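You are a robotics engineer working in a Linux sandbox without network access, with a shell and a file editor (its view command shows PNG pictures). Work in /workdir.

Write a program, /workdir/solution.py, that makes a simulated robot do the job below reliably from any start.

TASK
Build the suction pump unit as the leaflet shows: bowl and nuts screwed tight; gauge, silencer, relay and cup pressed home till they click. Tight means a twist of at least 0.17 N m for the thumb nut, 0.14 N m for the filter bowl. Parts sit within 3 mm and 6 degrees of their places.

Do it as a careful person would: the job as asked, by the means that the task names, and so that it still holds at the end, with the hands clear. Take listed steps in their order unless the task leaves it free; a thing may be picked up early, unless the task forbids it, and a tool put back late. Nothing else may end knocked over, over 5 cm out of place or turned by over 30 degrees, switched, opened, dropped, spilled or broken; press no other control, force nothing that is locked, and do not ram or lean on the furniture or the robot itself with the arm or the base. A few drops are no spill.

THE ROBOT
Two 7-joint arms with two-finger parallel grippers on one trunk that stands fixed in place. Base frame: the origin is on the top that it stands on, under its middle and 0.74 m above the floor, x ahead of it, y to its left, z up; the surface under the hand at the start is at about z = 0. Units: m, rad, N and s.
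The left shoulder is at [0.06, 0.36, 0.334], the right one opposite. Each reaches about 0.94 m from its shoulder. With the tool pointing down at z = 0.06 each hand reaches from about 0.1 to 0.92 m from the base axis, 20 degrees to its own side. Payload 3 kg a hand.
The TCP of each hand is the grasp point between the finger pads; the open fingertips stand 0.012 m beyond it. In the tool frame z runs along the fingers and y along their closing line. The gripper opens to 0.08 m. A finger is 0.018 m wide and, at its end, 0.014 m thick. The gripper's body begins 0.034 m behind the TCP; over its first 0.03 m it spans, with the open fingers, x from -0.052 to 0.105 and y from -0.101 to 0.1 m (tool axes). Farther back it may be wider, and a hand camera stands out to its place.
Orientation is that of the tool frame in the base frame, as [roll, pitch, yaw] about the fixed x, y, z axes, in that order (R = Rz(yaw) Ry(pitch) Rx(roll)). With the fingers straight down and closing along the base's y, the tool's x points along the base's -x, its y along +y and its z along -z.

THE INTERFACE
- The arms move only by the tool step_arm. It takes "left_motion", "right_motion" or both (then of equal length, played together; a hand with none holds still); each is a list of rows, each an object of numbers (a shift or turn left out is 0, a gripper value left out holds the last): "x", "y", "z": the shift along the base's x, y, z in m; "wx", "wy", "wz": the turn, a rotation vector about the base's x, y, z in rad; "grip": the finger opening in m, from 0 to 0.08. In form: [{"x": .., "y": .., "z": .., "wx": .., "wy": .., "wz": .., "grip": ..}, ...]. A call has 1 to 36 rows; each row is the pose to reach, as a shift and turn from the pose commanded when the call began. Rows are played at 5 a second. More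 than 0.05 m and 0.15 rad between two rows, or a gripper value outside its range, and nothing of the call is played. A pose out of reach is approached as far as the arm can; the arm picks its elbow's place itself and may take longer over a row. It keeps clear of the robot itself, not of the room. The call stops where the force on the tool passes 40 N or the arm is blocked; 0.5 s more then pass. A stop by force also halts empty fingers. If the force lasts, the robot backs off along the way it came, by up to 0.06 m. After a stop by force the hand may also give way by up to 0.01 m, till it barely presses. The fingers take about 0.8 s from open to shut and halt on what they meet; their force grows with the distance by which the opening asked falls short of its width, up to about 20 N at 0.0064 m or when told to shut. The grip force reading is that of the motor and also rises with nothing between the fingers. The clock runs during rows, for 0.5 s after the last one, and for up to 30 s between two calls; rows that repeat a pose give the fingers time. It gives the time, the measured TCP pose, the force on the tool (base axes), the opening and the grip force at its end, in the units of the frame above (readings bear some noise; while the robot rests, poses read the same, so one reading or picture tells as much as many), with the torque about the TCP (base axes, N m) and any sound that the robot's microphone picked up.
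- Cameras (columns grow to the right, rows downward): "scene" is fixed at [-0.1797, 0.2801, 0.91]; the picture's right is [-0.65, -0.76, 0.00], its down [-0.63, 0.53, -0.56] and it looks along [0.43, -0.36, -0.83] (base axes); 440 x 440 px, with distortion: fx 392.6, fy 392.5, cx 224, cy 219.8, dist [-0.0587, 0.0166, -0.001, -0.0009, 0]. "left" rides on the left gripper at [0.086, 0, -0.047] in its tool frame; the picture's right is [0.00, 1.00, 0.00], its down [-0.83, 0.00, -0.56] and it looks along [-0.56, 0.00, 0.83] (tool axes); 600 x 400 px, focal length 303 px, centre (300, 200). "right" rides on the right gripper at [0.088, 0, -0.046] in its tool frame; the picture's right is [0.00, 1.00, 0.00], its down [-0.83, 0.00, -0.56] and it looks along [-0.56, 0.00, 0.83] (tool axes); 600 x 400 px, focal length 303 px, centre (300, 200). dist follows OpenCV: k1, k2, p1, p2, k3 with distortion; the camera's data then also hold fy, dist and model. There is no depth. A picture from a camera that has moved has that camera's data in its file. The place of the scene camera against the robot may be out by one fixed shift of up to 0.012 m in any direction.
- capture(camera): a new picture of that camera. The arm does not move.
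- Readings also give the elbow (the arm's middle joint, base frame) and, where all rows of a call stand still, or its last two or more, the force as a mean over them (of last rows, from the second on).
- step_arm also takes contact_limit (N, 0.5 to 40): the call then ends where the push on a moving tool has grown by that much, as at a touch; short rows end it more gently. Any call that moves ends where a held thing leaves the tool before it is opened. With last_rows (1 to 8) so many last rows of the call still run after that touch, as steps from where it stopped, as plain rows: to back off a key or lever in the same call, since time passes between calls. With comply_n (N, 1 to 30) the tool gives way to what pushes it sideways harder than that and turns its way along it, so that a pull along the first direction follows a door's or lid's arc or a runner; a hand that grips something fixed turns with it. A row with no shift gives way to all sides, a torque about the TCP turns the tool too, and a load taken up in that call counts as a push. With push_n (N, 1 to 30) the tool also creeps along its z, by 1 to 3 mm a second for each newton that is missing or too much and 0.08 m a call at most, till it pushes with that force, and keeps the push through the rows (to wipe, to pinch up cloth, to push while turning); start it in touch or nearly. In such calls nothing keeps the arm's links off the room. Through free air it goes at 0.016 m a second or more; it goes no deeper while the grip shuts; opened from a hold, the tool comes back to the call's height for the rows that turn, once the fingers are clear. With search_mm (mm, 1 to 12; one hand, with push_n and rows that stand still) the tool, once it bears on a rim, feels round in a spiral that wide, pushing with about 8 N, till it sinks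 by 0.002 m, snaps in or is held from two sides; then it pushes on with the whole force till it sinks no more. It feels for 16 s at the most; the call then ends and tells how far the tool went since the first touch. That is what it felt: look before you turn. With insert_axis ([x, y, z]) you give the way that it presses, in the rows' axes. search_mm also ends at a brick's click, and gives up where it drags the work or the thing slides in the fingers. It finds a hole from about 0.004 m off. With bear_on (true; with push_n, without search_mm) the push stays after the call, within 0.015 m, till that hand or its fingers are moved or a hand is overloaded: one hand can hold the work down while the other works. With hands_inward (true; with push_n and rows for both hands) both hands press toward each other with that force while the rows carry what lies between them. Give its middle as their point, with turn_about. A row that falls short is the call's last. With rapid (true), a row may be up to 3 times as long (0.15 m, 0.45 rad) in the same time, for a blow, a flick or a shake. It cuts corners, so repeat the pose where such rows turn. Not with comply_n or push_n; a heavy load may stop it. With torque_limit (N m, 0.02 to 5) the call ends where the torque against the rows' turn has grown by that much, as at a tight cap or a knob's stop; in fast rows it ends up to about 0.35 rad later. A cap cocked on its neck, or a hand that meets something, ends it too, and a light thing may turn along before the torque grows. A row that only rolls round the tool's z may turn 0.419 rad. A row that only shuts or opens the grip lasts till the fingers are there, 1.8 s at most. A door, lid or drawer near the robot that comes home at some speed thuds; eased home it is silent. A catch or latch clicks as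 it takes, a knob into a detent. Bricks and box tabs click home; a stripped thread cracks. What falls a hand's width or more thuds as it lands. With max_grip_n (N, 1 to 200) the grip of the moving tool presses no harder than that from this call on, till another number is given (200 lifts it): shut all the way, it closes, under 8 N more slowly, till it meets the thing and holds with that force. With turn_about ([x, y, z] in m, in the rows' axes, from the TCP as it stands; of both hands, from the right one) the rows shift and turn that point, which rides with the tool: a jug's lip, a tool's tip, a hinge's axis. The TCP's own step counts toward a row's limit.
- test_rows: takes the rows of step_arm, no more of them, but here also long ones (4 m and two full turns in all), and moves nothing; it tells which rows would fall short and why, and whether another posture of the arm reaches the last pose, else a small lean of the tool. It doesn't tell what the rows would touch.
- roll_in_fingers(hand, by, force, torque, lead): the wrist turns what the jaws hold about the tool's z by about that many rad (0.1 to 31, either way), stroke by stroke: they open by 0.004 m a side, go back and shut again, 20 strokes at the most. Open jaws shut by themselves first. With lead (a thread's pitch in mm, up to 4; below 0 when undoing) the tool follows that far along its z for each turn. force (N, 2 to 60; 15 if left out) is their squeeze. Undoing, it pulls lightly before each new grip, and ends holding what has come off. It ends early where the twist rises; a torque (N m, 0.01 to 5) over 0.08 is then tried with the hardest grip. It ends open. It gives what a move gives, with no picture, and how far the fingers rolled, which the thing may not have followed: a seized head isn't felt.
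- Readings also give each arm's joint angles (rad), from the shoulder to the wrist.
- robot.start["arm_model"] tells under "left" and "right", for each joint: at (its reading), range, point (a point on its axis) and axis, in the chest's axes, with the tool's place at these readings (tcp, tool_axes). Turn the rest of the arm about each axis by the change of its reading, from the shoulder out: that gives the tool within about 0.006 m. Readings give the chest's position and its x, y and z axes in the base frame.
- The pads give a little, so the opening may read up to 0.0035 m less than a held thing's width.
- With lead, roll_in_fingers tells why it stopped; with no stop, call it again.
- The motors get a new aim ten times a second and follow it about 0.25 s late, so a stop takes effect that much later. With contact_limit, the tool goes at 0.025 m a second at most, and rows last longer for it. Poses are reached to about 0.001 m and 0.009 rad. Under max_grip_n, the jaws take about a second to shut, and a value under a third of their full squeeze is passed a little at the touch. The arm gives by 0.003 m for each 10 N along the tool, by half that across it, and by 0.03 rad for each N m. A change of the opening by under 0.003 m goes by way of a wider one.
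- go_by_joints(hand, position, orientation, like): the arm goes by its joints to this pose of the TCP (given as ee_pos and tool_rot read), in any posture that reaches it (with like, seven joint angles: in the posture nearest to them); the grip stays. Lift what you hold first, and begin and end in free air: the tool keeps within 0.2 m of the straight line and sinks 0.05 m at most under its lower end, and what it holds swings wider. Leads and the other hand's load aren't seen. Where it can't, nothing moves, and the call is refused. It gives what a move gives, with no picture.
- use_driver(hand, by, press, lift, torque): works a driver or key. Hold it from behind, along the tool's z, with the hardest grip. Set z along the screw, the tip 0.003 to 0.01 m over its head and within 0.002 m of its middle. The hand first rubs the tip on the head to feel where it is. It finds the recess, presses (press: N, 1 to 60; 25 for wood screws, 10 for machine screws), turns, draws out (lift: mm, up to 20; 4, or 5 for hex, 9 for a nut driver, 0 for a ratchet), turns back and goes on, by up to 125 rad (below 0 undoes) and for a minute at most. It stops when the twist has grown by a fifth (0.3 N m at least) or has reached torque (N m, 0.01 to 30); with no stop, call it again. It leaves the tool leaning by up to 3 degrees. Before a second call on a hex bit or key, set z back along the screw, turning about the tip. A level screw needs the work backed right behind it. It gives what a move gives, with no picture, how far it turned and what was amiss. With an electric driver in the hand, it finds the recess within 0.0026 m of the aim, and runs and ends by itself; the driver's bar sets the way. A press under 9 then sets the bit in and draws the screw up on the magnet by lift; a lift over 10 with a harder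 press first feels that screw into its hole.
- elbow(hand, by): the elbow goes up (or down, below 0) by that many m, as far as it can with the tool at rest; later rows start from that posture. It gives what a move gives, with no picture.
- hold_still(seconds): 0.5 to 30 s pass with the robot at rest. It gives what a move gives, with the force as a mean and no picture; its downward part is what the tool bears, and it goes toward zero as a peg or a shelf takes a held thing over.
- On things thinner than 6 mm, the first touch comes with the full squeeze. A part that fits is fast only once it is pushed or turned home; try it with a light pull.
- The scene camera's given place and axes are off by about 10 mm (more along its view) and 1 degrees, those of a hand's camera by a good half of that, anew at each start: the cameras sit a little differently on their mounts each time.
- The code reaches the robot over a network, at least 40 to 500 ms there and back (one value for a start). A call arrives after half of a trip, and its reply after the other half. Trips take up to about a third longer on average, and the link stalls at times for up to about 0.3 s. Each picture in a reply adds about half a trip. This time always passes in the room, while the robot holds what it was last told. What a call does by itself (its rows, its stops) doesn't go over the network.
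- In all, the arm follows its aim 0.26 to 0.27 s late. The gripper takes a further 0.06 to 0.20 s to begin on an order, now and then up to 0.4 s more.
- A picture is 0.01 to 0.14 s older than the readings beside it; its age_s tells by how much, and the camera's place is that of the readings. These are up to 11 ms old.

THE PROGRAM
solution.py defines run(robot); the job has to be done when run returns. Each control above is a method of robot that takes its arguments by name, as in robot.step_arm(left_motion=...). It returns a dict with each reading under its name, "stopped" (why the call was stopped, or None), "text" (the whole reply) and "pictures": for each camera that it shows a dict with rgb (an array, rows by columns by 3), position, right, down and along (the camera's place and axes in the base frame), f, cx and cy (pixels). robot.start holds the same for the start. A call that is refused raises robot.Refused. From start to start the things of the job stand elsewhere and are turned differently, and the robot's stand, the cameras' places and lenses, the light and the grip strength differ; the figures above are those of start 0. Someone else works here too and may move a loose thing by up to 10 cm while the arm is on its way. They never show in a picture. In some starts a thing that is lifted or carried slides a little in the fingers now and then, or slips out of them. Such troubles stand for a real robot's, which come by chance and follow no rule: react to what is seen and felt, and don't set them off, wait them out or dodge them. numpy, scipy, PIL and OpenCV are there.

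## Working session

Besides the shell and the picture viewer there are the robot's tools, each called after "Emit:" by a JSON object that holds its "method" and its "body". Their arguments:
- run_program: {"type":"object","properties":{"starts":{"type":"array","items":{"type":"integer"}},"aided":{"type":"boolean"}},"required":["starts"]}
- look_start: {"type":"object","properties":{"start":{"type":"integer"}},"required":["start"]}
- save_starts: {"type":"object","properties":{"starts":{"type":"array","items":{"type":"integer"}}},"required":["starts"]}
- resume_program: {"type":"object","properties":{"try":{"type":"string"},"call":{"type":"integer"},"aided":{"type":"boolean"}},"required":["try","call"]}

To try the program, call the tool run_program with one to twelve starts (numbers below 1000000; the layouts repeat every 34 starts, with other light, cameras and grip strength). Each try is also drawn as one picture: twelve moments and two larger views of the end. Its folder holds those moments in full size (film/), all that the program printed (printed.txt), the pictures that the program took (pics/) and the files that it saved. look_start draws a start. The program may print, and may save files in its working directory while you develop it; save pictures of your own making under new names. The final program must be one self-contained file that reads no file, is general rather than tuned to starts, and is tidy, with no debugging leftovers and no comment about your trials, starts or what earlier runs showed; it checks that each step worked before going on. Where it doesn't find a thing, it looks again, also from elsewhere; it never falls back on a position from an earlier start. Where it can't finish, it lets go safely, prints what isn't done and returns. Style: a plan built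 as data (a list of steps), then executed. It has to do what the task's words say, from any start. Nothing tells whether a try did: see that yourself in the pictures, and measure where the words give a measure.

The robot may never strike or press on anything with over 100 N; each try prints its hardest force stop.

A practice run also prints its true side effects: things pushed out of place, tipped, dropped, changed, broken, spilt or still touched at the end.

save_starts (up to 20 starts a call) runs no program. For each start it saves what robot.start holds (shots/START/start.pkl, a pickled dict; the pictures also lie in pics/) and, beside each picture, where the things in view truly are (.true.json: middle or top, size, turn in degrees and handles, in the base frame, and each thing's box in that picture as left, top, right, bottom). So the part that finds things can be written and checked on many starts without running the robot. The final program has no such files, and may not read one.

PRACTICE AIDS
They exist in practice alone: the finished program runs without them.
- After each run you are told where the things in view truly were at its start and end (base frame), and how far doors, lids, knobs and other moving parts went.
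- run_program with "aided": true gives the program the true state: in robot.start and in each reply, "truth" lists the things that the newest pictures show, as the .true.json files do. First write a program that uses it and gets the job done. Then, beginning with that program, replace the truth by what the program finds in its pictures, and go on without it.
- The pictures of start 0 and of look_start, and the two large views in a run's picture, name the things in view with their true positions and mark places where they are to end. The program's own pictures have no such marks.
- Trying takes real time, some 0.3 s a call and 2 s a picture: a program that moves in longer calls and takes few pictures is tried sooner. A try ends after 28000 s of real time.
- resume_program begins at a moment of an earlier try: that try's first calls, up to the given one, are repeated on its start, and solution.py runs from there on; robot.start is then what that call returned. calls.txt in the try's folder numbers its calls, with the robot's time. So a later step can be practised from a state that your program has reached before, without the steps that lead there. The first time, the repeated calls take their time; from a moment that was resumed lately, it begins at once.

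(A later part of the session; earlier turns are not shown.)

```bash
cd /workdir; cat src/a_geometry.py src/b_shapes.py
```

```text
"""Builds the suction pump unit with two arms.

The hand cameras find the work by fitting shape models to the edges and colours in their pictures.
Every move is checked against a model of the room, and every step of PLAN is checked before the next.
Lengths are in metres, except in the shape tables, which are in millimetres.
"""
from collections import Counter
from dataclasses import dataclass, field
from functools import cache, cached_property, lru_cache, partial
from itertools import product
from operator import itemgetter

import cv2
import numpy as np
from scipy.spatial import cKDTree
from scipy.spatial.transform import Rotation

MM = 0.001
QUARTER = np.pi / 2
UP = np.array([0.0, 0.0, 1.0])
DOWN = np.diag([-1.0, 1.0, -1.0])
inv = np.linalg.inv
first = itemgetter(0)


class Trouble(Exception):
    """Something that was tried did not work."""


# ---------------------------------------------------------------- poses

def norm(v):
    return np.sqrt(np.einsum('...i,...i', v, v))


def unit(v):
    v = np.asarray(v, float)
    return v / np.maximum(norm(v), 1e-12)[..., None]


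def turn(axis, angle):
    """Rotation about the x, y or z axis (0, 1, 2), for one angle or an array of angles."""
    angle = np.asarray(angle, float)
    i, j = (axis + 1) % 3, (axis + 2) % 3
    m = np.zeros(angle.shape + (3, 3))
    m[..., axis, axis] = 1
    m[..., i, i] = m[..., j, j] = np.cos(angle)
    m[..., j, i] = np.sin(angle)
    m[..., i, j] = -m[..., j, i]
    return m


def frame(rot=np.eye(3), pos=(0, 0, 0)):
    """Homogeneous poses from rotations and positions."""
    rot, pos = np.asarray(rot, float), np.asarray(pos, float)
    m = np.zeros(np.broadcast_shapes(rot.shape[:-2], pos.shape[:-1]) + (4, 4))
    m[..., :3, :3], m[..., :3, 3], m[..., 3, 3] = rot, pos, 1
    return m


def shift(*pos):
    return frame(pos=pos[0] if len(pos) == 1 else pos)


def spin(angle):
    return frame(turn(2, angle))


def apply(pose, points):
    """Points carried by one pose, or by each of an array of poses."""
    origin = pose[..., None, :3, 3] if pose.ndim > 2 else pose[:3, 3]
    return np.asarray(points) @ np.swapaxes(pose[..., :3, :3], -1, -2) + origin


def rotvec(rot):
    return Rotation.from_matrix(rot).as_rotvec()


def rotmat(vec):
    return Rotation.from_rotvec(vec).as_matrix()


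def euler(pose):
    """Roll, pitch and yaw about the fixed axes."""
    yaw = np.arctan2(pose[1, 0], pose[0, 0])
    rest = turn(2, -yaw) @ pose[:3, :3]
    return [float(np.arctan2(-rest[1, 2], rest[1, 1])), float(np.arctan2(-rest[2, 0], rest[0, 0])), float(yaw)]


def angle_between(a, b):
    return np.arccos(np.clip((unit(a) * unit(b)).sum(-1), -1, 1))


def about(point, rot):
    """A rotation, or an array of them, about a point."""
    return frame(rot, point) @ shift(-np.asarray(point))


def lattice(*axes):
    return np.array(list(product(*axes)), float)


def ticks(reach, step):
    return np.arange(-round(reach / step), round(reach / step) + 1) * step


def swing(a, b):
    """The shortest rotation that takes direction a to direction b."""
    axis = np.cross(a, b)
    if norm(axis) < 1e-9:
        axis = np.cross(a, [0.6, 0.8, 0.0])
    return rotmat(unit(axis) * angle_between(a, b))


def between(a, b, t):
    """Poses at the fractions t of the straight way from pose a to pose b."""
    t = np.asarray(t, float)[:, None]
    rot = rotmat(t * rotvec(b[:3, :3] @ a[:3, :3].T)) @ a[:3, :3]
    return frame(rot, a[:3, 3] + t * (b[:3, 3] - a[:3, 3]))


def spread(weights, count):
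    """Evenly spaced marks along pieces of these lengths: each mark's piece and its fraction of that piece."""
    ends = np.cumsum(weights)
    marks = (np.arange(count) + 0.5) * ends[-1] / count
    which = np.searchsorted(ends, marks)
    return which, (1 - (ends[which] - marks) / weights[which])[:, None]


# ---------------------------------------------------------------- shapes

@dataclass
class Solid:
    """A convex piece between a lower and an upper ring of corners.

    Smooth sides and a soft upper rim show as edges only in outline, and a seamless lower rim never does.
    """
    lower: np.ndarray
    upper: np.ndarray
    paint: str
    smooth: bool = False
    soft: bool = False
    seamless: bool = False


def rod(radius, z0, z1, paint='grey', at=(0, 0), flare=None, sides=None, phase=0.0, soft=False):
    """An upright cylinder, a cone that flares to another radius, or a prism with so many sides."""
    n = sides or int(np.clip(2 * round(0.8 * radius), 12, 28))
    t = phase + 2 * np.pi * np.arange(n) / n
    ring = np.c_[np.cos(t), np.sin(t)] * (1 if sides else 1 + (np.pi / n) ** 2 / 3)
    lower = np.c_[ring * radius + at, np.full(n, z0)]
    upper = np.c_[ring * (flare or radius) + at, np.full(n, z1)]
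    return Solid(lower * MM, upper * MM, paint, not sides, soft, bool(flare))


def slab(x0, x1, y0, y1, z0, z1, paint='grey'):
    ring = np.array([[x0, y0], [x1, y0], [x1, y1], [x0, y1]], float)
    return Solid(np.c_[ring, np.full(4, z0)] * MM, np.c_[ring, np.full(4, z1)] * MM, paint)


def block(width, depth, z0, z1, paint, at=(0, 0)):
    return slab(at[0] - width / 2, at[0] + width / 2, at[1] - depth / 2, at[1] + depth / 2, z0, z1, paint)


def mouth(radius, z, at=(0, 0), paint='hole'):
    """The opening of a hole, drawn as a thin disc on the face."""
    return rod(radius, z - 0.03, z + 0.03, paint, at)


class Shape:
    """A rigid body made of convex solids, with its edges, its faces and points on its surface."""

    def __init__(self, *solids, spacing=0.004):
        self.solids = solids
        self.planes, self.bounds = [], []
        edges, skin, normals, paints = [], [], [], []
        for k, s in enumerate(solids):
            n = len(s.lower)
            low, high = np.roll(s.lower, -1, 0), np.roll(s.upper, -1, 0)
            sides = unit(np.cross(low - s.lower, s.upper - s.lower))
            ends = unit([np.cross(s.lower[2] - s.lower[0], s.lower[1] - s.lower[0]),
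                         np.cross(s.upper[1] - s.upper[0], s.upper[2] - s.upper[0])])
            faces = np.vstack([sides, ends])
            anchors = np.vstack([s.lower, s.lower[0], s.upper[0]])
            self.planes.append(np.c_[faces, -(faces * anchors).sum(1)].astype(np.float32))
            corners = np.vstack([s.lower, s.upper])
            self.bounds.append((corners.mean(0), norm(corners - corners.mean(0)).max()))
            for i in range(n):
                edges += [(s.lower[i], s.upper[i], sides[i - 1], sides[i], s.smooth, k),
                          (s.upper[i], high[i], ends[1], sides[i], s.soft, k)]
                if not s.seamless:
                    edges.append((s.lower[i], low[i], ends[0], sides[i], False, k))
                for *quad, normal in ((s.lower[i], low[i], s.upper[i], high[i], sides[i]),
                                      (s.lower[i], low[i], s.lower.mean(0), s.lower.mean(0), ends[0]),
                                      (s.upper[i], high[i], s.upper.mean(0), s.upper.mean(0), ends[1])):
                    points = self._patch(*quad, spacing)
                    skin.append(points)
                    normals += [normal] * len(points)
                    paints += [s.paint] * len(points)
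        self.tail, self.head, self.face_a, self.face_b, self.smooth, self.owner = map(np.array, zip(*edges))
        skin = np.vstack(skin)
        outer = self.distance(skin) > -1e-5
        self.skin, self.normals, self.paints = skin[outer], np.array(normals)[outer], np.array(paints)[outer]
        self.corners = np.vstack([np.vstack([s.lower, s.upper]) for s in solids])
        rims = [a + np.linspace(0, 1, int(norm(b - a) / spacing) + 2)[1:-1, None] * (b - a)
                for a, b in zip(self.tail, self.head)]
        cloud = np.vstack([self.corners, self.skin] + rims)
        self.cloud = cloud[np.unique(np.rint(cloud * 4 / spacing), axis=0, return_index=True)[1]]
        self.middle = (self.corners.min(0) + self.corners.max(0)) / 2
        self.radius = norm(self.corners - self.middle).max()

    @staticmethod
    def _patch(a, b, c, d, spacing):
        rows = max(1, round(norm(c + d - a - b) / 2 / spacing))
        points = []
        for v in (np.arange(rows) + 0.5) / rows:
            left, right = a + v * (c - a), b + v * (d - b)
            count = max(1, round(norm(right - left) / spacing))
            points.append(left + ((np.arange(count) + 0.5) / count)[:, None] * (right - left))
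        return np.vstack(points)

    def centre_of(self, paint):
        """The middle of the faces of one paint, or of the whole surface if it has none."""
        return np.average(self.skin, 0, (self.paints == paint) + 1e-6)

    def edges_from(self, eye):
        """The edges that face an eye: sharp ones, and the outlines of round faces."""
        a, b = (((eye - self.tail) * face).sum(1) > 0 for face in (self.face_a, self.face_b))
        return np.flatnonzero(np.where(self.smooth, a != b, a | b))

    def distance(self, points):
        """Distance of points from the body: below zero inside, never more than the true one outside."""
        flat = points.reshape(-1, 3).T.astype(np.float32)
        nearest = [(planes[:, :3] @ flat + planes[:, 3:]).max(0) for planes in self.planes]
        return np.min(nearest, 0).reshape(points.shape[:-1])

    def hides(self, eyes, points, slack=0.0004):
        """Whether the body lies between each point and its eye."""
        rays = eyes - points
        length = norm(rays)
        rays, points = (rays / length[:, None]).astype(np.float32), points.astype(np.float32)
        hidden = np.zeros(len(points), bool)
        for (centre, radius), planes in zip(self.bounds, self.planes):
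            offset = centre - points
            miss = (offset * offset).sum(1) - np.maximum((offset * rays).sum(1), 0) ** 2
            near = np.flatnonzero((miss < radius ** 2) & ~hidden)
            if len(near):
                rate = planes[:, :3] @ rays[near].T
                cut = -(planes[:, :3] @ points[near].T + planes[:, 3:] + 2e-5) / np.where(rate == 0, 1e-9, rate)
                enter = np.where(rate < 0, cut, slack).max(0).clip(slack)
                hidden[near] = enter < np.minimum(np.where(rate >= 0, cut, 9).min(0), length[near])
        return hidden


@dataclass(eq=False)
class Thing:
    """A shape at a pose."""
    name: str
    shape: Shape
    pose: np.ndarray = field(default_factory=frame)

    @property
    def centre(self):
        return apply(self.pose, self.shape.middle)

    @property
    def axis(self):
        return self.pose[:3, 2]

    @property
    def bottom(self):
        return apply(self.pose, self.shape.corners)[:, 2].min()

    def cloud(self):
        return apply(self.pose, self.shape.cloud)

    def distance(self, points):
        return self.shape.distance(apply(inv(self.pose), points))

    def hides(self, eyes, points):
        back = inv(self.pose)
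        return self.shape.hides(apply(back, eyes), apply(back, points))

    def at(self, pose):
        return Thing(self.name, self.shape, pose)


# ---------------------------------------------------------------- the kit

def corner_guides(at, inner, thick, length, z0, z1):
    a, b, c = inner, inner + thick, inner + thick - length
    return [slab(*sorted((at[0] + sx * x0, at[0] + sx * b)), *sorted((at[1] + sy * y0, at[1] + sy * b)), z0, z1, 'dark')
            for sx, sy in product((-1, 1), (-1, 1)) for x0, y0 in ((a, c), (c, a))]


NEST, STUD_A, STUD_B, VENT, SOCKET = (-50, 42), (-100, 42), (0, 42), (52, 42), (97.4, 42)
BARB, PORT, FILTER, VALVE = (-98, -42), (-45, -42), (24, -42), (92, -42)
HEX = np.pi / 6
CHASSIS = Shape(
    block(240, 150, 0, 8, 'slate'), slab(-115.7, 115.7, -64, -20, 8, 25.5, 'steel'),
    rod(8.9, 25.5, 33.3, 'blue', PORT), mouth(4.5, 33.3, PORT),
    rod(12.8, 25.5, 32.5, 'steel', FILTER), rod(3.4, 32.5, 48, 'brass', FILTER),
    block(29.6, 29.6, 25.5, 36.6, 'brass', VALVE), rod(4.4, 36.6, 65.7, 'steel', VALVE),
    rod(2.9, 65.7, 81.5, 'steel', VALVE),
    rod(8, 25.5, 33.2, 'brass', BARB, sides=6, phase=HEX), rod(2.9, 33.2, 42, 'brass', BARB),
    rod(9, 8, 27.3, 'brass', VENT, sides=6, phase=HEX), rod(7, 27.3, 31.6, 'blue', VENT), mouth(3.3, 31.6, VENT),
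    *[s for at in (STUD_A, STUD_B) for s in (rod(5.8, 8, 45.9, 'brass', at, sides=6, phase=HEX),
                                             rod(2.9, 45.9, 63.3, 'steel', at))],
    *corner_guides(NEST, 21.3, 3.6, 12.7, 8, 27),
    block(35.3, 35.3, 8, 14, 'dark', SOCKET), *corner_guides(SOCKET, 14.7, 2.95, 13.3, 14, 24.2))
LARGE_BOARD = Shape(block(200, 250, 0, 8, 'wood'), *[block(8, 52, 8, 20, 'wood', (x, 85)) for x in (-34, 34)])
SMALL_BOARD = Shape(block(150, 230, 0, 8, 'wood'), rod(2.5, 8, 16, 'wood', (44, -79)),
                    *[s for x in (-42.4, 44.7) for s in (rod(9.3, 8, 28, 'wood', (x, 78)), mouth(4, 28, (x, 78)))])
PANEL = Shape(slab(0, 100, 0, 460, 0, 12, 'wood'), slab(1, 74, 17, 83, 12, 62, 'steel'), slab(1, 74, 107, 173, 12, 62, 'steel'),
              slab(1, 72, 195, 455, 12, 66, 'hole'), rod(19, 62, 78, 'dark', (50, 50)),
              rod(15.5, 62, 104, 'amber', (50, 140), soft=True), spacing=0.008)


def on_leaflet(corners, paint, below=-0.1, above=0.1):
    """A patch of the leaflet's sloping face, from its corners across and up that face."""
    ring = np.array(corners, float)
    face = frame(turn(0, np.radians(57)), (0, -107, 0))
    return Solid(*[apply(face, np.c_[ring, np.full(len(ring), z)]) * MM for z in (below, above)], paint)


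def printed(u0, u1, v0, v1, paint='any', *heights):
    return on_leaflet([(u0, v0), (u1, v0), (u1, v1), (u0, v1)], paint, *heights)


LEAFLET = Shape(printed(-250, 250, 0, 368, 'grey', -2, 0), printed(86, 212, 45, 92, 'hole'), printed(86, 212, 15, 44),
                on_leaflet([(-98, 37), (19, 15), (37, 57), (-75, 80)], 'hole'),
                *[printed(-242, 242, v - 0.8, v + 0.8) for v in (8, 109, 211)],
                *[printed(u - 0.8, u + 0.8, *v) for u, *v in (
                    (-242, 8, 312), (-121, 8, 312), (0, 109, 312), (60.5, 8, 109), (121, 109, 312), (242, 8, 312))],
                spacing=0.008)
LEAFLET_STAND = Shape(Solid(slab(-254, 254, -109, 112, 0, 0).lower, slab(-254, 254, 92, 112, 0, 312).upper, 'grey'),
                      spacing=1)


@dataclass(eq=False)
class Kind:
    """A kind of part.

    marks: the paints that it is spotted by, each with the least and the greatest radius of its patch.
    holds: where the fingers may close on it, the best first: height, width and, if any, spin in degrees.
    tilts: the tilts of its axis that it may be found at, in degrees.
    sides: how many turns about its axis look alike; 0 if it is round.
    flips: whether its two ends are alike.
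    perch: how far above the boards it is kept.
    """
    shape: Shape
    marks: dict
    holds: list
    tilts: tuple = (0, 25, 50, 70, 90, 110, 180)
    sides: int = 0
    flips: bool = False
    perch: float = 0


KINDS = {
    'rubber pad': Kind(
        Shape(block(39.6, 39.6, 0, 12, 'red')), {'red': (5, 26)}, [(8.5, 39.6)], (0, 20, 45, 90), 4, True),
    'vacuum pump': Kind(
        Shape(block(39.8, 39.8, 0, 21.4, 'grey'), rod(13.9, 21.4, 54, 'steel', soft=True),
              rod(11.8, 54, 56.6, 'dark', soft=True), rod(3.4, 56.6, 59.5, 'dark', soft=True)),
        {'dark': (3, 15)}, [(43, 27.8), (43, 27.8, 30), (43, 27.8, 60), (10, 39.8)], (0, 15, 90, 110), 4),
    'clamp plate': Kind(
        Shape(block(123.8, 45.6, 0, 5, 'blue'),
              *[mouth(radius, z, (x, 0), 'any') for radius, x in ((15, 0), (4.1, 50), (4.1, -50)) for z in (0, 5)]),
        {'blue': (8, 26)}, [(2.5, 45.6)], (0,), 2, True, 16),
    'thumb nut': Kind(
        Shape(rod(6.6, 0, 4.2, 'brass'), rod(11.6, 4.2, 13, 'brass'), mouth(3.2, 0), mouth(3.2, 13), spacing=0.003),
        {'brass': (3.5, 16)}, [(10, 23.2)], (0, 20, 40, 65, 90, 120, 150, 180)),
    'valve coil': Kind(
        Shape(rod(13.9, 0, 30, 'dark'), mouth(5, 0), mouth(5, 30)),
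        {'dark': (9, 22)}, [(19, 27.8), (25, 27.8), (6, 27.8)], (0, 20, 70, 90), flips=True),
    'filter element': Kind(
        Shape(rod(9.4, 0, 30, 'cream'), mouth(4.5, 0, paint='any'), mouth(4.5, 30, paint='any')),
        {'white': (2, 12)}, [(19, 18.8), (25, 18.8), (6, 18.8)], (0, 20, 70, 90), flips=True),
    'filter bowl': Kind(
        Shape(rod(17.8, 0, 11, 'dark'), rod(17.5, 11, 44, 'glass', soft=True),
              rod(17.5, 44, 47.6, 'glass', flare=14.4, soft=True)),
        {'glass': (7, 22)}, [(34, 35), (22, 35), (9, 35.5)], (0, 15, 75, 90, 105, 180)),
    'vacuum gauge': Kind(
        Shape(rod(1.8, 0, 1.7, 'brass', flare=3.7, soft=True), rod(3.7, 1.7, 16.4, 'brass', flare=3.7),
              rod(7.5, 16.4, 24, 'brass'), rod(19.2, 24, 25.6, 'dark', flare=20.8, soft=True),
              rod(20.8, 25.6, 40.7, 'dark', flare=20.8, soft=True), mouth(19.1, 40.9, paint='white')),
        {'dark': (4, 24), 'white': (7, 22)}, [(33, 41.6), (5, 7.4)], (0, 20, 38, 55, 72, 90, 160, 180)),
    'bronze silencer': Kind(
        Shape(rod(1.3, 0, 2.1, 'brass', flare=2.8, soft=True), rod(2.8, 2.1, 16, 'brass', flare=2.8),
              rod(7.8, 16, 40, 'bronze', soft=True), rod(7.8, 40, 44, 'bronze', flare=4.9, soft=True), spacing=0.003),
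        {'bronze': (4, 11)}, [(30, 15.6), (36, 15.6), (19, 15.6), (14, 15.6)], (0, 60, 75, 90, 105, 180)),
    'relay': Kind(
        Shape(block(25.4, 25.4, 0, 31.6, 'orange')),
        {'orange': (7, 22)}, [(21, 25.4), (26, 25.4), (6, 25.4)], (0, 20, 45, 70, 90), 4, True),
    'suction cup': Kind(
        Shape(rod(7.4, 0, 12.7, 'sky', soft=True), rod(7.4, 12.7, 17, 'sky', flare=11.9),
              rod(11.9, 17, 20.5, 'sky', flare=7.3), rod(7.3, 20.5, 28, 'sky', flare=13.5), spacing=0.003),
        {'sky': (4, 16)}, [(24, 27), (3, 14.8)], (0, 25, 55, 72, 90, 160, 180))}
```

```bash
cd /workdir; cat src/c_arms.py src/e_body.py
```

```text
# ---------------------------------------------------------------- the arms' geometry

HANDS = ('right', 'left')
OTHER = {'left': 'right', 'right': 'left'}
BASES = {'left': np.array([0.06, 0.36, 0.0]), 'right': np.array([0.06, -0.36, 0.0])}
LINKS = [frame(turn(0, twist * QUARTER), (a, 0, 0)) @ shift(0, 0, d) for twist, a, d in (
    (0, 0, 0.334), (-1, 0, 0), (1, 0, 0.316), (1, 0.0825, 0), (-1, -0.0825, 0.384), (1, 0, 0), (1, 0.088, 0))]
TOOL = frame(turn(2, np.pi), (0, 0, 0.207))
# Joint angle = reading * sign + offset.
JOINT_SIGNS = {'left': np.array([-1, 1, -1, -1, -1, -1, -1]), 'right': np.array([1, 1, 1, -1, 1, -1, 1])}
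JOINT_OFFSETS = np.array([0, 0, 0, 0, 0, np.pi, 0])

# Balls that cover each link: link, x, y, z, radius.
BALLS = np.array([
    (0, 0, -75, 0, 57), (0, 0, -20, 0, 60), (0, 0, -15, -70, 62), (0, 0, 0, -120, 60), (0, 0, 0, -170, 60),
    (1, 0, 0, 20, 60), (1, 0, 0, 75, 57), (1, 0, -70, 20, 62), (1, 0, -120, 0, 60), (1, 0, -170, 0, 58),
    (2, 0, 0, -100, 60), (2, 20, 10, -55, 60), (2, 82, 60, 0, 55), (2, 70, 25, -10, 58),
    (3, 0, 0, 20, 57), (3, 0, 0, 60, 55), (3, -50, 40, 20, 60), (3, -82, 95, 0, 60),
    (4, 0, 0, -230, 60), (4, 0, 30, -190, 52), (4, 0, 70, -140, 37), (4, 0, 80, -100, 36), (4, 0, 85, -55, 40),
    (4, 0, 80, 0, 52), (4, 0, 35, 0, 52),
    (5, 0, 0, 5, 52), (5, 45, 10, 0, 52), (5, 88, 40, 0, 50), (5, 88, -15, 0, 48),
    (6, 0, 0, 75, 48), (6, 0, 65, 82, 27), (6, 0, -65, 88, 20)], float)
BALL_LINKS, BALL_CENTRES, BALL_RADII = BALLS[:, 0].astype(int), BALLS[:, 1:4] * MM, BALLS[:, 4] * MM
HAND_BALLS = np.array([(0, y, -64, 42) for y in (-75, -25, 25, 75)] + [
    (92, 0, -54, 26), (50, 0, -75, 22), (-35, 0, -63, 32), (0, 35, -10, 32), (0, -35, -10, 32)]) * MM
# The hand as boxes in the tool frame: x0, x1, y0, y1, z0, z1. A finger's y counts from its pad.
PALM_BOXES = [(-23, 23, -102, 102, -100, -34), (-31, 31, -45, 45, -100, -70), (-52, -20, -19, 19, -83, -42),
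              (73, 107, -15, 15, -72, -35), (20, 80, -7, 7, -95, -58)]
FINGER_BOXES = [(-9, 9, 0, 14, -5, 12), (-9, 9, 4, 18, -11, -5), (-10, 10, 9, 22, -18, -11), (-10.5, 10.5, 10, 26, -34, -18)]
WRIST_BOXES = [(-44, 44, -44, 44, -215, -100), (-28, 28, -92, -40, -150, -98), (-20, 20, 40, 85, -135, -100)]
POLE = Thing('pole', Shape(
    Solid(rod(22, 100, 100, at=(-14, 0), sides=8).lower, rod(30, 900, 900, at=(-155, 0), sides=8).lower, 'dark'),
    slab(-210, -70, -90, 90, 780, 1100, 'dark'), rod(54, 0, 45, 'grey', (-8, 0), sides=12),
    rod(48, 45, 80, 'dark', (-8, 0), sides=8), slab(-125, 64, -30, 30, 72, 110, 'dark'), spacing=1))
FEET = Thing('feet', Shape(*[s for y in (-360, 360) for s in (
    rod(80, 0, 140, 'white', (58, y), flare=62, sides=12),
    slab(-96, 58, y - 96, y + 96, 0, 20), slab(-75, 58, y - 82, y + 82, 20, 95))], spacing=1))
RESTS = {hand: np.array([[swivel, -0.6, 0, -2.0, 0, 1.5, 0], [swivel, -0.5, 0, -2.2, 0, 1.7, 0]])
         for hand, swivel in (('left', 0.6), ('right', 0.0))}


def forward(hand, q):
    """The poses of the seven links and of the tool, for one posture or an array of postures."""
    q = np.asarray(q, float)
    pose, poses = shift(BASES[hand]), []
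    for k, link in enumerate(LINKS):
        pose = pose @ link @ spin(q[..., k])
        poses.append(pose)
    return np.stack(poses + [pose @ TOOL], -3)


def inverse(hand, pose, q7):
    """The two postures that reach a tool pose for each angle of the last joint; NaN where there is none."""
    wrist = pose @ inv(TOOL) @ spin(-q7) @ inv(LINKS[6])
    to_shoulder = BASES[hand] + LINKS[0][:3, 3] - wrist[..., :3, 3]
    offset, upper, fore = LINKS[3][0, 3], -LINKS[2][1, 3], LINKS[4][1, 3]
    a, b = np.hypot(upper, offset), np.hypot(fore, offset)
    with np.errstate(invalid='ignore'):
        q4 = (np.arccos((a * a + b * b - norm(to_shoulder) ** 2) / (2 * a * b))
              + np.arctan2(upper, offset) + np.arctan2(fore, offset) - 2 * np.pi)
        in4 = turn(2, -q4) @ [-offset, -upper, 0] - [-offset, fore, 0]
        in6 = np.einsum('...ji,...j->...i', wrist[..., :3, :3], to_shoulder)
        spread = np.arccos(in4[..., 1] / norm(in6[..., :2]))
    postures = []
    for side in (1, -1):
        q6 = (np.arctan2(in6[..., 0], in6[..., 1]) + side * spread + 1) % (2 * np.pi) - 1
        r5 = wrist[..., :3, :3] @ turn(2, -q6) @ turn(0, -QUARTER)
        in5 = np.einsum('...ji,...j->...i', r5, to_shoulder) * np.sign(in4[..., :1])
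        q5 = np.arctan2(-in5[..., 1], in5[..., 0])
        r3 = r5 @ turn(2, -q5) @ turn(0, QUARTER) @ turn(2, -q4) @ turn(0, -QUARTER)
        for lean in (1, -1):
            q1 = np.arctan2(lean * r3[..., 1, 2], lean * r3[..., 0, 2])
            q2 = lean * np.arccos(np.clip(r3[..., 2, 2], -1, 1))
            q3 = np.arctan2(lean * r3[..., 2, 1], -lean * r3[..., 2, 0])
            postures.append(np.stack([q1, q2, q3, q4, q5, q6, q7 + 0 * q1], -1))
    return np.stack(postures, -2)


def follow(hand, q, poses):
    """The postures along a row of tool poses when the joints move as little as they can."""
    q, postures = np.array(q, float), []
    for pose in poses:
        for _ in range(3):
            links = forward(hand, q)
            axes, tool = links[:7, :3, 2], links[7]
            jacobian = np.hstack([np.cross(axes, tool[:3, 3] - links[:7, :3, 3]), axes]).T
            miss = np.r_[pose[:3, 3] - tool[:3, 3], rotvec(pose[:3, :3] @ tool[:3, :3].T)]
            q = q + jacobian.T @ np.linalg.solve(jacobian @ jacobian.T + 1e-4 * np.eye(6), miss)
        postures.append(q if norm(miss[:3]) < 0.003 else q * np.nan)
    return np.array(postures)


def link_balls(links):
    carriers = links[..., BALL_LINKS, :, :]
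    return np.einsum('...bij,bj->...bi', carriers[..., :3, :3], BALL_CENTRES) + carriers[..., :3, 3]


def hand_boxes(opening, fingers_only=False):
    boxes = [] if fingers_only else list(PALM_BOXES)
    half = opening / 2 / MM
    for x0, x1, y0, y1, z0, z1 in FINGER_BOXES:
        boxes += [(x0, x1, half + y0, half + y1, z0, z1), (x0, x1, -half - y1, -half - y0, z0, z1)]
    return np.array(boxes).reshape(-1, 3, 2) * MM


def box_points(boxes, spacing):
    """Points along the edges of boxes."""
    points = []
    for box in boxes:
        ticks = [np.linspace(low, high, int((high - low) / spacing) + 2) for low, high in box]
        grid = np.stack(np.meshgrid(*ticks), -1).reshape(-1, 3)
        points.append(grid[(grid[:, :, None] == box).any(2).sum(1) >= 2])
    return np.vstack(points)


@cache
def hand_model(opening):
    boxes = hand_boxes(opening)
    return boxes, box_points(boxes, 0.03)


def box_distance(boxes, points):
    """Signed distance from points to the nearest of some boxes."""
    middles, halves = (a.astype(np.float32)[..., None] for a in (boxes.mean(2), np.diff(boxes)[..., 0] / 2))
    flat, nearest = np.ascontiguousarray(points.reshape(-1, 3).T, np.float32), []
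    for at in range(0, flat.shape[1] + 1, 2000):
        beyond = np.abs(flat[:, at:at + 2000] - middles) - halves
        nearest.append((np.sqrt((np.maximum(beyond, 0) ** 2).sum(1)) + np.minimum(beyond.max(1), 0)).min(0))
    return np.hstack(nearest).reshape(points.shape[:-1])


def arm_balls(hand, q):
    """Centres and radii of balls that cover an arm with its hand."""
    links = forward(hand, q)
    return np.vstack([link_balls(links), apply(links[7], HAND_BALLS[:, :3])]), np.r_[BALL_RADII, HAND_BALLS[:, 3]]


class Space:
    """What one arm has to keep clear of: furniture, the things on the table, the other arm and itself.

    Gaps to the robot's own body are counted short, since its controls insist on more room there.
    """

    def __init__(self, hand, limits, furniture, things, other_q, shunned=()):
        self.hand, self.limits, self.furniture, self.shunned = hand, limits, furniture, shunned
        self.points = np.vstack([t.cloud() for t in things] + [np.full((1, 3), 9.0)]).astype(np.float32)
        self.points = self.points[self.points[:, 2] > 0.002]
        cells = np.unique(np.rint(self.points[self.points[:, 2] > 0.015] / 0.01) @ [1e6, 1e3, 1], return_index=True)[1]
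        self.tree = cKDTree(self.points[self.points[:, 2] > 0.015][cells])
        self.balls, self.radii = arm_balls(OTHER[hand], other_q)

    def hand_gap(self, poses, opening, load=None, reach=0.04):
        """The room round the hand, and round a load given as points in the tool frame, at each tool pose."""
        boxes, probes = hand_model(round(opening, 3))
        if load is not None:
            bounds = np.stack([load.min(0), load.max(0)], -1)[None]
            boxes, probes = np.vstack([boxes, bounds]), np.vstack([probes, box_points(bounds, 0.03)])
        probes, back = apply(poses, probes), inv(poses).astype(np.float32)
        low, high = probes.min(1) - reach, probes.max(1) + reach
        gap = np.minimum(reach, probes[..., 2].min(1))
        for thing, margin in [(t, 0) for t in self.furniture] + [(POLE, 0.002), (FEET, 0.026)]:
            near = (gap > -0.002) & (thing.distance((low + high) / 2) < norm(high - low) / 2)
            if near.any():
                gap[near] = np.minimum(gap[near], thing.distance(probes[near]).min(1) - margin)
        near = (norm(self.balls - poses[:, None, :3, 3]) < 0.3).any(0)
        if near.any():
            gap = np.minimum(gap, (box_distance(boxes, apply(back, self.balls[near])) - self.radii[near]).min(1) - 0.025)
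        live = np.flatnonzero((low[:, 2] < 0.1) & (gap > -0.002))
        for part in np.array_split(live, len(live) // 24 + 1) if len(live) else ():
            near = self.points[((self.points > low[part].min(0)) & (self.points < high[part].max(0))).all(1)]
            x, y, z = local = np.swapaxes(back[part, :3, :3] @ near.T + back[part, :3, 3:], 0, 1)
            below = boxes[len(PALM_BOXES):, :, 1].max(0) + reach
            k, point = np.nonzero((z < reach - 0.034) | (z < below[2]) & (np.abs(y) < below[1])
                                  & (np.abs(x) < np.abs(boxes[len(PALM_BOXES):, 0]).max() + reach))
            np.minimum.at(gap, part[k], box_distance(boxes, local[:, k, point].T))
        return gap

    def arm_gap(self, q):
        """The room round the arm's links in each posture."""
        links = forward(self.hand, q)
        balls = link_balls(links)
        free, far, near, inner = BALL_LINKS >= 2, BALL_LINKS >= 4, BALL_LINKS <= 1, BALL_LINKS <= 3
        gaps = [balls[:, free, 2] - BALL_RADII[free],
                self.tree.query(balls[:, far], distance_upper_bound=0.1)[0] - BALL_RADII[far] - 0.003,
                POLE.distance(balls[:, free]) - BALL_RADII[free],
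                FEET.distance(balls[:, far]) - BALL_RADII[far] - 0.035,
                (norm(balls[:, :, None] - self.balls) - self.radii).min(2) - BALL_RADII - 0.01,
                (norm(balls[:, far, None] - balls[:, None, near]) - BALL_RADII[near]).min(2) - BALL_RADII[far] - 0.005,
                box_distance(hand_boxes(0.08), apply(inv(links[:, 7]), balls[:, inner])) - BALL_RADII[inner] - 0.015]
        return np.hstack(gaps + [t.distance(balls[:, free]) - BALL_RADII[free] for t in self.furniture]).min(1)

    def joint_room(self, q):
        return np.nan_to_num(np.minimum(q - self.limits[0], self.limits[1] - q), nan=-1).min(-1)

    def strain(self, q):
        """How awkward each posture is: twisted, folded, stretched, near a joint's end or like one that was refused."""
        room = np.minimum(q - self.limits[0], self.limits[1] - q)
        tight = np.maximum(0, 1 - room / [0.4, 0.3, 0.4, 0.3, 0.4, 0.4, 0.4])
        twist = q ** 2 @ [0.03, 0, 0.3, 0, 0.15, 0, 0.01]
        refused = sum(5.0 * (np.abs(q - other).max(-1) < 0.3) for other in self.shunned)
        return twist + 2 * (tight ** 2).sum(-1) + 4 * np.maximum(0, q[..., 3] + 0.9) ** 2 + refused

    def solutions(self, poses, step=0.1):
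        """All postures within the joints' range that reach some tool poses, each with its pose's index."""
        q7 = np.arange(self.limits[0, 6] + 0.05, self.limits[1, 6] - 0.05, step)
        q = inverse(self.hand, poses[:, None], q7).reshape(len(poses), 4 * len(q7), 7)
        which, k = np.nonzero(self.joint_room(q) > 0.04)
        return which, q[which, k]

    def choices(self, which, q, costs, margin=0.012):
        """The cheapest postures with the links in the clear, all unlike each other: cost, pose's index, posture."""
        costs, found, kept = costs + self.strain(q), [], []
        order = np.argsort(costs)[:min(400, np.isfinite(costs).sum())]
        for at in range(0, len(order), 50):
            part = order[at:at + 50]
            found += [(costs[k] + 2 * max(0, 1 - gap / 0.05) ** 2, which[k], q[k])
                      for k, gap in zip(part, self.arm_gap(q[part])) if gap > margin]
            if len(found) > 40:
                break
        for choice in sorted(found, key=first):
            if all(np.abs(choice[2] - other[2]).max() > 0.22 for other in kept):
                kept.append(choice)
        return kept

    def roomier(self, q, opening, load):
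        """A posture near q from which the hand can swing off safely: q itself, unless the hand is close to something."""
        poses = shift(0.025 * np.vstack([np.zeros(3), np.eye(3), -np.eye(3)[:2]])) @ forward(self.hand, q)[7]
        gaps = self.hand_gap(poses, opening, load)
        for k in np.argsort(-gaps) if gaps[0] < 0.012 else ():
            aside = follow(self.hand, q, poses[[k]])
            if gaps[k] > gaps[0] + 0.004 and self.joint_room(aside[0]) > 0.05 and self.arm_gap(aside)[0] > 0.012:
                return aside[0]
        return q

    def route(self, start, goal, opening, load=None):
        """Postures to pass on the way from start to goal, the goal included; None where there is no way."""
        def slack(q):
            hand = self.hand_gap(forward(self.hand, q)[:, 7], opening, load)
            return np.minimum(hand - 0.03, self.arm_gap(q) - 0.02)

        ends = np.array([start, goal])
        allowed = np.minimum(slack(ends), 0) - 0.002

        def clear(a, b):
            q = np.linspace(a, b, int(np.abs(b - a).max() / 0.05) + 2)
            away = np.abs(q[:, None] - ends).max(2)
            need = np.minimum((allowed + 0.02 * np.maximum(away - 0.3, 0)).min(1), 0)
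            return all((slack(q[k::4]) >= need[k::4]).all() for k in (2, 0, 1, 3) if len(q) > k)

        if clear(start, goal):
            return [goal]
        random = np.random.default_rng(0)
        trees = [[[start]], [[goal]]]
        lifted = [follow(self.hand, q, shift(np.outer([0.04, 0.08, 0.12], UP)) @ forward(self.hand, q)[7])[-1]
                  for q in ends]
        for attempt in range(120):
            side = attempt % 2
            tree = trees[side]
            if attempt < 2:
                path, via = tree[0], lifted[side]
            else:
                path = tree[random.integers(len(tree))]
                via = path[-1] + random.uniform(0, 0.7) * (ends[1 - side] - path[-1]) + random.normal(0, 0.3, 7)
                via[1] -= 0.15
            if self.joint_room(via) < 0.08 or slack(via[None])[0] < 0 or not clear(path[-1], via):
                continue
            tree.append(path + [via])
            for far in sorted(trees[1 - side], key=lambda p: len(p) + norm(p[-1] - via))[:3]:
                if clear(via, far[-1]):
                    way = tree[-1] + far[::-1]
                    return (way[::-1] if side else way)[1:]
        return None


# ---------------------------------------------------------------- the robot

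class Body:
    """The robot's controls and its latest readings."""

    def __init__(self, robot):
        self.robot, self.reading = robot, robot.start
        self.limits = {h: np.sort(np.array(robot.start['arm_model'][h]['range']).T * JOINT_SIGNS[h] + JOINT_OFFSETS, 0)
                       for h in HANDS}

    def call(self, control, **arguments):
        try:
            reply = getattr(self.robot, control)(**arguments)
        except self.robot.Refused as refusal:
            raise Trouble(f'{control} was refused: {refusal}') from None
        if 'clock' in reply:
            self.reading = reply
        return reply

    def joints(self, hand):
        return np.array(self.reading[hand + '_joint angles']) * JOINT_SIGNS[hand] + JOINT_OFFSETS

    def pose(self, hand):
        rot = Rotation.from_euler('xyz', self.reading[hand + '_tool_rot']).as_matrix()
        return frame(rot, self.reading[hand + '_ee_pos'])

    def opening(self, hand):
        return self.reading[hand + '_opening']

    def heard_click(self):
        return any(sound in str(self.reading.get('heard')) for sound in ('click', 'snap'))

    def grip(self, hand, opening):
        self.call('step_arm', **{hand + '_motion': [{'grip': float(np.clip(opening, 0, 0.08))}]})

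    def glide(self, hand, pose, pace=0.02, **options):
        """Moves the tool straight to a pose, by so many metres a row. Tells whether it got there without a stop."""
        start = self.pose(hand)
        way = np.r_[pose[:3, 3] - start[:3, 3], rotvec(pose[:3, :3] @ start[:3, :3].T)]
        count = min(36, int(max(norm(way[:3]) / pace, norm(way[3:]) / 0.1)) + 1)
        rows = [dict(zip(('x', 'y', 'z', 'wx', 'wy', 'wz'), (way * (k + 1) / count).tolist())) for k in range(count)]
        reply = self.call('step_arm', **{hand + '_motion': rows}, **options)
        return not reply['stopped'] and norm(self.pose(hand)[:3, 3] - pose[:3, 3]) < 0.005

    def settle(self, hand, pose, point, axis):
        """Trims the tool's pose until a point that rides with it is in line with its goal along an axis."""
        for _ in range(4):
            if norm(np.cross(apply(self.pose(hand), point) - apply(pose, point), axis)) < 0.0003:
                return
            self.glide(hand, between(self.pose(hand), pose, [0.6])[0])

    def swing_to(self, hand, q):
        """Goes by the joints, in pieces short enough for the robot to keep to the way. Tells whether it agreed."""
        start = self.joints(hand)
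        for pieces in range(1, 7):
            stops = np.linspace(start, q, 8 * pieces + 1)
            track = forward(hand, stops)[:, 7, :3, 3]
            legs = [track[8 * k:8 * k + 9] for k in range(pieces)]
            if all(norm(leg - np.linspace(leg[0], leg[-1], 9)).max() < 0.12
                   and leg[:, 2].min() > leg[[0, -1], 2].min() - 0.03 for leg in legs):
                break
        for stop in stops[8::8]:
            pose = forward(hand, stop)[7]
            try:
                reply = self.call('go_by_joints', hand=hand, position=pose[:3, 3].tolist(), orientation=euler(pose),
                                  like=((stop - JOINT_OFFSETS) * JOINT_SIGNS[hand]).tolist())
            except Trouble:
                return False
            if reply['stopped']:
                raise Trouble(reply['stopped'])
        return True
```

```bash
cd /workdir; cat src/f_bench.py
```

```text
# ---------------------------------------------------------------- what is known about the bench

HEADINGS = np.arange(12) * np.pi / 6
SURE = 0.25


def fence(*solids):
    return Thing('fence', Shape(*solids, spacing=1))


# Routes keep above LOW_ZONE. Until the room has been measured, they also keep out of the zones where it might be.
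LOW_ZONE = fence(slab(-200, 800, -1400, 700, 0, 50))
UNKNOWN_ZONES = fence(
    slab(-200, 800, -1400, 700, 0, 110), slab(700, 900, -1400, 900, 0, 1500),
    Solid(slab(450, 900, -1400, 400, 0, 0).lower, slab(650, 900, -1400, 400, 0, 320).upper, 'grey'))


def overlap(a, b):
    return min(a.distance(b.centre), b.distance(a.centre)) < 0.003


def behind_balls(eye, points, balls, radii):
    """Whether any of some balls lies between an eye and each point."""
    rays = points - eye
    along = np.clip(rays @ (balls - eye).T / (rays * rays).sum(1)[:, None], 0, 1)
    return (norm(eye + along[..., None] * rays[:, None] - balls) < radii).any(1)


class Bench:
    """The room and the work as the cameras have shown them, and the ways to move and look among them."""

    def __init__(self, body, kit):
        self.body, self.kit, self.held = body, Counter(kit), None
        self.cameras = {h: Camera(h, inv(body.pose(h)) @ given_pose(body.reading['pictures'][h])) for h in HANDS}
        self.shunned = {hand: [] for hand in HANDS}
        self.wall, self.furniture, self.screens = -0.52, [UNKNOWN_ZONES], [FEET, POLE]
        self.chassis, self.boards, self.fitted = None, [], []
        self.leads, self.last_seen = {}, {}

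    # ---- the model

    def unfitted(self):
        """How many parts of each kind must be lying about."""
        return self.kit - Counter(part.name for part in self.fitted + [self.held] if part)

    def loose(self):
        """The likeliest reading of the leads: no two parts in one place, and no more of a kind than there are."""
        kept, left = [], self.unfitted()
        for lead in sorted(self.leads, key=self.leads.get, reverse=True):
            if left[lead.name] and not any(overlap(lead, other) for other in kept):
                kept.append(lead)
                left[lead.name] -= 1
        return kept

    def assembly(self, without=None):
        """The chassis and the parts fitted to it, whose poses are kept in its frame."""
        parts = [t.at(self.chassis.pose @ t.pose) for t in self.fitted if t is not without]
        return [self.chassis] + parts if self.chassis else []

    def things(self, without=None):
        return self.assembly(without) + [t for t in self.boards + self.loose() if t is not without]

    def space(self, hand, things, other_q=None, transit=False):
        walls = [fence(slab(-1000, 1000, -2000, self.wall / MM, 0, 1500))] + self.furniture + [LOW_ZONE] * transit
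        other_q = RESTS[OTHER[hand]][0] if other_q is None else other_q
        return Space(hand, self.body.limits[hand], walls, things, other_q, self.shunned[hand])

    def forget(self, thing):
        self.leads = {lead: score for lead, score in self.leads.items() if not overlap(lead, thing)}

    # ---- moving

    def travel(self, hand, postures, load=None):
        """Takes an arm through free air to the first of some postures that it can get to, and tells which."""
        body, opening = self.body, self.body.opening(hand)
        space = self.space(hand, self.things(), body.joints(OTHER[hand]), transit=True)

        def slide_to(q):
            if np.abs(q - body.joints(hand)).max() > 0.01:
                body.glide(hand, forward(hand, q)[7], contact_limit=8)

        slide_to(space.roomier(body.joints(hand), opening, load))
        for k, q in enumerate(postures[:5]):
            goal = space.roomier(q, opening, load)
            way = space.route(body.joints(hand), goal, opening, load)
            for stop in way or ():
                if not body.swing_to(hand, stop):
                    self.shunned[hand].append(stop)
                    break
            else:
                if way:
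                    if goal is not q:
                        slide_to(q)
                    return k
        raise Trouble(f'the {hand} arm found no way')

    def park(self, hand):
        if np.abs(self.body.joints(hand) - RESTS[hand])[:, :6].max(1).min() > 0.1:
            self.travel(hand, RESTS[hand])

    # ---- looking

    def snap(self, hand):
        picture = self.body.call('capture', camera=hand)['pictures'][hand]
        return View(picture, self.cameras[hand], self.body.pose(hand), self.body.opening(hand))

    def look(self, target, distance, tilt, hands=None, headings=HEADINGS, unlike=(), cover=None):
        """A picture of a point from about that far off and that far from plumb, or None if no camera gets there.

        It is taken from another side than the views in unlike, and shows as many of the points in cover as it can.
        """
        target = np.asarray(target, float)
        reach, heading, pitch, lean = lattice(distance * np.array([1, 1.25, 1.55]), headings,
                                              tilt + np.array([0, -0.25, 0.25, 0.5]), (0, 0.4, -0.4)).T
        rots = turn(2, heading) @ turn(0, lean) @ turn(1, np.arccos(MOUNT[2, 2]) - pitch) @ DOWN
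        tools = frame(rots, target - reach[:, None] * (rots @ MOUNT[:3, 2]) - rots @ MOUNT[:3, 3])
        eyes = tools @ MOUNT
        costs = 2 * np.abs(angle_between(-eyes[:, :3, 2], UP) - tilt) + 8 * (reach - distance)
        for view in unlike:
            costs += 3 * np.maximum(0, 0.9 - angle_between(eyes[:, :3, 2], view.pose[:3, 2]))
            costs += np.maximum(0, 1.2 - angle_between(eyes[:, :3, 0], view.pose[:3, 0]))
        if cover is not None:
            local = apply(inv(eyes), cover[norm(cover - target) < 0.35])
            costs -= 3 * (np.abs(local[..., :2]) < local[..., 2:] * [0.8, 0.5]).all(-1).mean(1)
        near = [t for t in self.things() if t.distance(target) > 0.008]
        for thing, offset in product(self.screens + near, ((0.012, 0, 0), (-0.012, 0, 0), (0, 0.012, 0), (0, -0.012, 0))):
            costs += thing.hides(eyes[:, :3, 3], np.tile(target + offset, (len(eyes), 1)))
        for hand in hands or sorted(HANDS, key=lambda h: norm(BASES[h] - target) + 0.1 * (h == 'left')):
            space = self.space(hand, self.things(), transit=True)
            usable = np.flatnonzero(space.hand_gap(tools, 0.08) > 0.02)
            usable = usable[np.argsort(costs[usable])[:150]]
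            which, q = space.solutions(tools[usable], 0.2)
            prices = costs[usable][which] + 0.3 * np.abs(q - self.body.joints(hand)).max(1)
            postures = [q for _, k, q in space.choices(which, q, prices, 0.02)
                        if not self.behind_arm(hand, q, eyes[usable[k], :3, 3], target[None])[0]]
            try:
                if postures:
                    self.park(OTHER[hand])
                    self.travel(hand, postures)
                    return self.snap(hand)
            except Trouble:
                continue
        return None

    @staticmethod
    def behind_arm(hand, q, eye, points):
        upper = BALL_LINKS <= 4
        return behind_balls(eye, points, link_balls(forward(hand, q))[upper], BALL_RADII[upper])

    def look_round(self, target, sights, hands=None):
        """Pictures of a point from different sides, one for each distance and tilt as far as they can be had."""
        views = []
        for distance, tilt in sights:
            views += filter(None, [self.look(target, distance, tilt, hands, unlike=views)])
        return views

    def sweep(self, distance, tilt, least, near=None):
        """Pictures that cover the table, those near a point first, till no patch of so many unseen spots is left."""
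        unseen = lattice(np.arange(-0.02, 0.6, 0.025), np.arange(self.wall + 0.02, 0.36, 0.025), [0.02])
        unseen = unseen[np.min([t.distance(unseen) for t in self.screens], 0) > 0.012]
        while len(unseen):
            crowd = (norm(unseen[:, None] - unseen) < 0.6 * distance).sum(1)
            if crowd.max() < least:
                return
            target = unseen[(crowd / (1 if near is None else 0.03 + norm(unseen - near))).argmax()]
            view, done = self.look(target, distance, tilt, cover=unseen), norm(unseen - target) < 0.06
            if view:
                seen = view.shows(unseen, self.screens, 30) & (norm(unseen - view.eye) < 1.4 * distance)
                for hand in HANDS:
                    seen &= ~self.behind_arm(hand, self.body.joints(hand), view.eye, unseen)
                done |= seen
                yield view
            unseen = unseen[~done]

    # ---- getting to know the bench

    def survey(self):
        """Finds the room, the chassis, the boards and the parts, and calibrates the cameras on the chassis."""
        self.park('left')
        walls = [self.look((0.3, -0.6, 0), 0.45, 0.75, ['right'], [-QUARTER])]
        if walls[0] is None:
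            raise Trouble('the side wall could not be looked at')
        self.wall = (wall_foot(walls) or self.wall - 0.025) + 0.025
        fronts = self.front_views(0.42)
        overviews = list(self.sweep(0.34, 0, 12))
        self.find_chassis(overviews)
        self.wall = wall_foot(walls + overviews) or self.wall
        self.find_furniture(fronts)
        self.find_boards(overviews)
        for view in overviews:
            self.notice(view, KINDS)

    def find_furniture(self, views):
        leaflet, panel = Thing('leaflet', LEAFLET), Thing('panel', PANEL)
        for distance in (0.5, 0.36, None):
            options = [[locate(leaflet, views, (0.54, y, -1.8), (0.72, y + 0.08, -1.35)) for y in self.wall + ticks(0.2, 0.1) + 0.4],
                       [locate(panel, views, (0.35, self.wall + 0.6, 0), (0.6, self.wall + 1.0, 0), 0.02)]]
            leaflet, panel = (max((fit(t, views, (5, 4, 3, 2), FLAT) for t in kind), key=lambda t: agreement(t, views))
                              for kind in options)
            if min(agreement(leaflet, views), agreement(panel, views)) > 0.3:
                break
            if not distance:
                raise Trouble('the leaflet and the switch panel were not made out')
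            views = self.front_views(distance) or views
        stand = Thing('stand', LEAFLET_STAND, leaflet.pose)
        back = max(0.7, apply(stand.pose, stand.shape.corners)[:, 0].max())
        self.furniture = [stand, panel, fence(slab(back / MM, 1200, -1400, 900, 0, 1500))]
        self.screens = self.screens + [stand, panel]

    def front_views(self, distance):
        return [view for y, hand in ((self.wall + 0.42, 'right'), (self.wall + 0.85, 'left'))
                if (view := self.look((0.5, y, 0), distance, 0.55, [hand, OTHER[hand]], [0, 0.4, -0.4]))]

    def find_chassis(self, views):
        rough = locate(Thing('chassis', CHASSIS), views, (0.1, self.wall + 0.1, -np.pi), (0.5, 0.25, np.pi))
        self.chassis = rough
        sights = ((0.24, 0.58), (0.24, 0.3), (0.16, 0.58), (0.18, 0.75))
        close = [view for hand in HANDS for view in self.look_round(rough.centre - 0.02 * UP, sights, [hand])]
        if not close:
            raise Trouble('the chassis could not be looked at')
        options = [rough.at(rough.pose @ spin(angle)) for angle in (0, np.pi)]
        self.chassis = calibrate(options, close, views)
        if agreement(self.chassis, close) < 0.35:
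            raise Trouble('the chassis was not made out')

    def find_boards(self, views):
        for _ in range(2):
            taken = [self.chassis] + self.boards
            rough = locate(Thing('board', SMALL_BOARD), views, (0.1, self.wall + 0.05, 0), (0.5, 0.3, np.pi),
                           allowed=lambda spots: np.min([t.distance(spots) for t in taken], 0) > 0.05)
            options = [either_way(relocate(Thing('board', shape, rough.pose @ spin(angle)), views, 0.045, 0.15), views)
                       for shape, angle in product((SMALL_BOARD, LARGE_BOARD), (0, QUARTER))]
            self.boards.append(max(options, key=lambda board: agreement(board, views)))

    # ---- finding the parts

    def notice(self, view, names, on_chassis=False):
        """Notes the parts of some kinds that a picture seems to show."""
        solid = self.screens + ([] if on_chassis else [self.chassis])

        def allowed(spots):
            inside = (spots[:, 0] > -0.1) & (spots[:, 0] < 0.7) & (spots[:, 1] > self.wall) & (spots[:, 1] < 0.5)
            seen = view.shows(spots, self.screens)
            return inside & seen & (np.min([t.distance(spots * [1, 1, 0.2]) for t in solid], 0) > 0)

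        for name in names:
            for score, thing in sightings(view, name, allowed):
                rivals = [lead for lead in self.leads if lead.name == name and overlap(lead, thing)]
                if score > max([0.2] + [self.leads[lead] for lead in rivals]) and not self.in_assembly(thing):
                    self.leads = {lead: s for lead, s in self.leads.items() if lead not in rivals} | {thing: score}

    def in_assembly(self, thing):
        """Whether a supposed part is really a piece of the chassis or one of the parts fitted to it."""
        return any(t.distance(thing.centre) < (0.015 if t.name == thing.name else 0) for t in self.assembly())

    def missing(self):
        return list(self.unfitted() - Counter(lead.name for lead in self.loose()))

    def examine(self, lead):
        """Looks closely at a lead from two sides, and corrects or drops it and the leads round it."""
        views = self.look_round(lead.centre, [(0.16, 0.58)] * 2)
        self.last_seen[lead.name] = lead.centre
        if len(views) < 2:
            del self.leads[lead]
            return []
        self.boards = [either_way(b, views, self.things(b)) if b.distance(lead.centre) < 0.06 else b for b in self.boards]
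        studied = []
        for old in [t for t in self.leads if norm(t.centre - lead.centre) < 0.13]:
            occluders = self.screens + [t for t in self.things() if t.name in KINDS and not overlap(t, old)] + [self.chassis]
            if old is lead or all(view.shows(old.centre[None], occluders, 35)[0] for view in views):
                del self.leads[old]
                score, thing = study(old.name, views, old.centre, occluders)
                if score > SURE:
                    self.leads[thing] = score + 0.15
                    studied += [thing] * (old is lead)
        for view in views:
            self.notice(view, set(self.missing() + [lead.name] * (not studied)))
        return studied

    def follow_leads(self, name):
        for _ in range(6):
            leads = [t for t in self.loose() if t.name == name] or [t for t in self.leads if t.name == name]
            if not leads:
                return None
            for thing in self.examine(max(leads, key=self.leads.get)):
                if thing in self.loose():
                    return thing
                self.leads.pop(thing, None)
        return None

    def find(self, name):
        """A loose part of a kind, seen closely just now. If no lead is borne out, the table is searched again."""
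        if thing := self.follow_leads(name):
            return thing
        for distance, tilt in ((0.28, 0.1), (0.24, 0.55)):
            for view in self.sweep(distance, tilt, 1, self.last_seen.get(name)):
                self.notice(view, set(self.missing() + [name]), on_chassis=True)
                if thing := self.follow_leads(name):
                    return thing
        raise Trouble(f'no {name} was found')

    def refit_chassis(self, view, occluders=()):
        """Corrects the chassis's pose from a close picture, and tells how far that moved it."""
        old, occluders = self.chassis, [*occluders, *self.assembly()[1:]]
        new = fit(old, [view], (3, 2, 1.5), FLAT, occluders)
        if agreement(new, [view], occluders) < 0.45:
            sought = [fit(relocate(old, [view], *span), [view], (5, 3, 2, 1.5), FLAT, occluders)
                      for span in ((0.015, 0.1), (0.1, 0.4))]
            new = max([new] + sought, key=lambda option: agreement(option, [view], occluders))
        if agreement(new, [view], occluders) < 0.25:
            raise Trouble('the chassis is not where it was')
        self.chassis = new
        return norm(new.cloud() - old.cloud()).max()
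```

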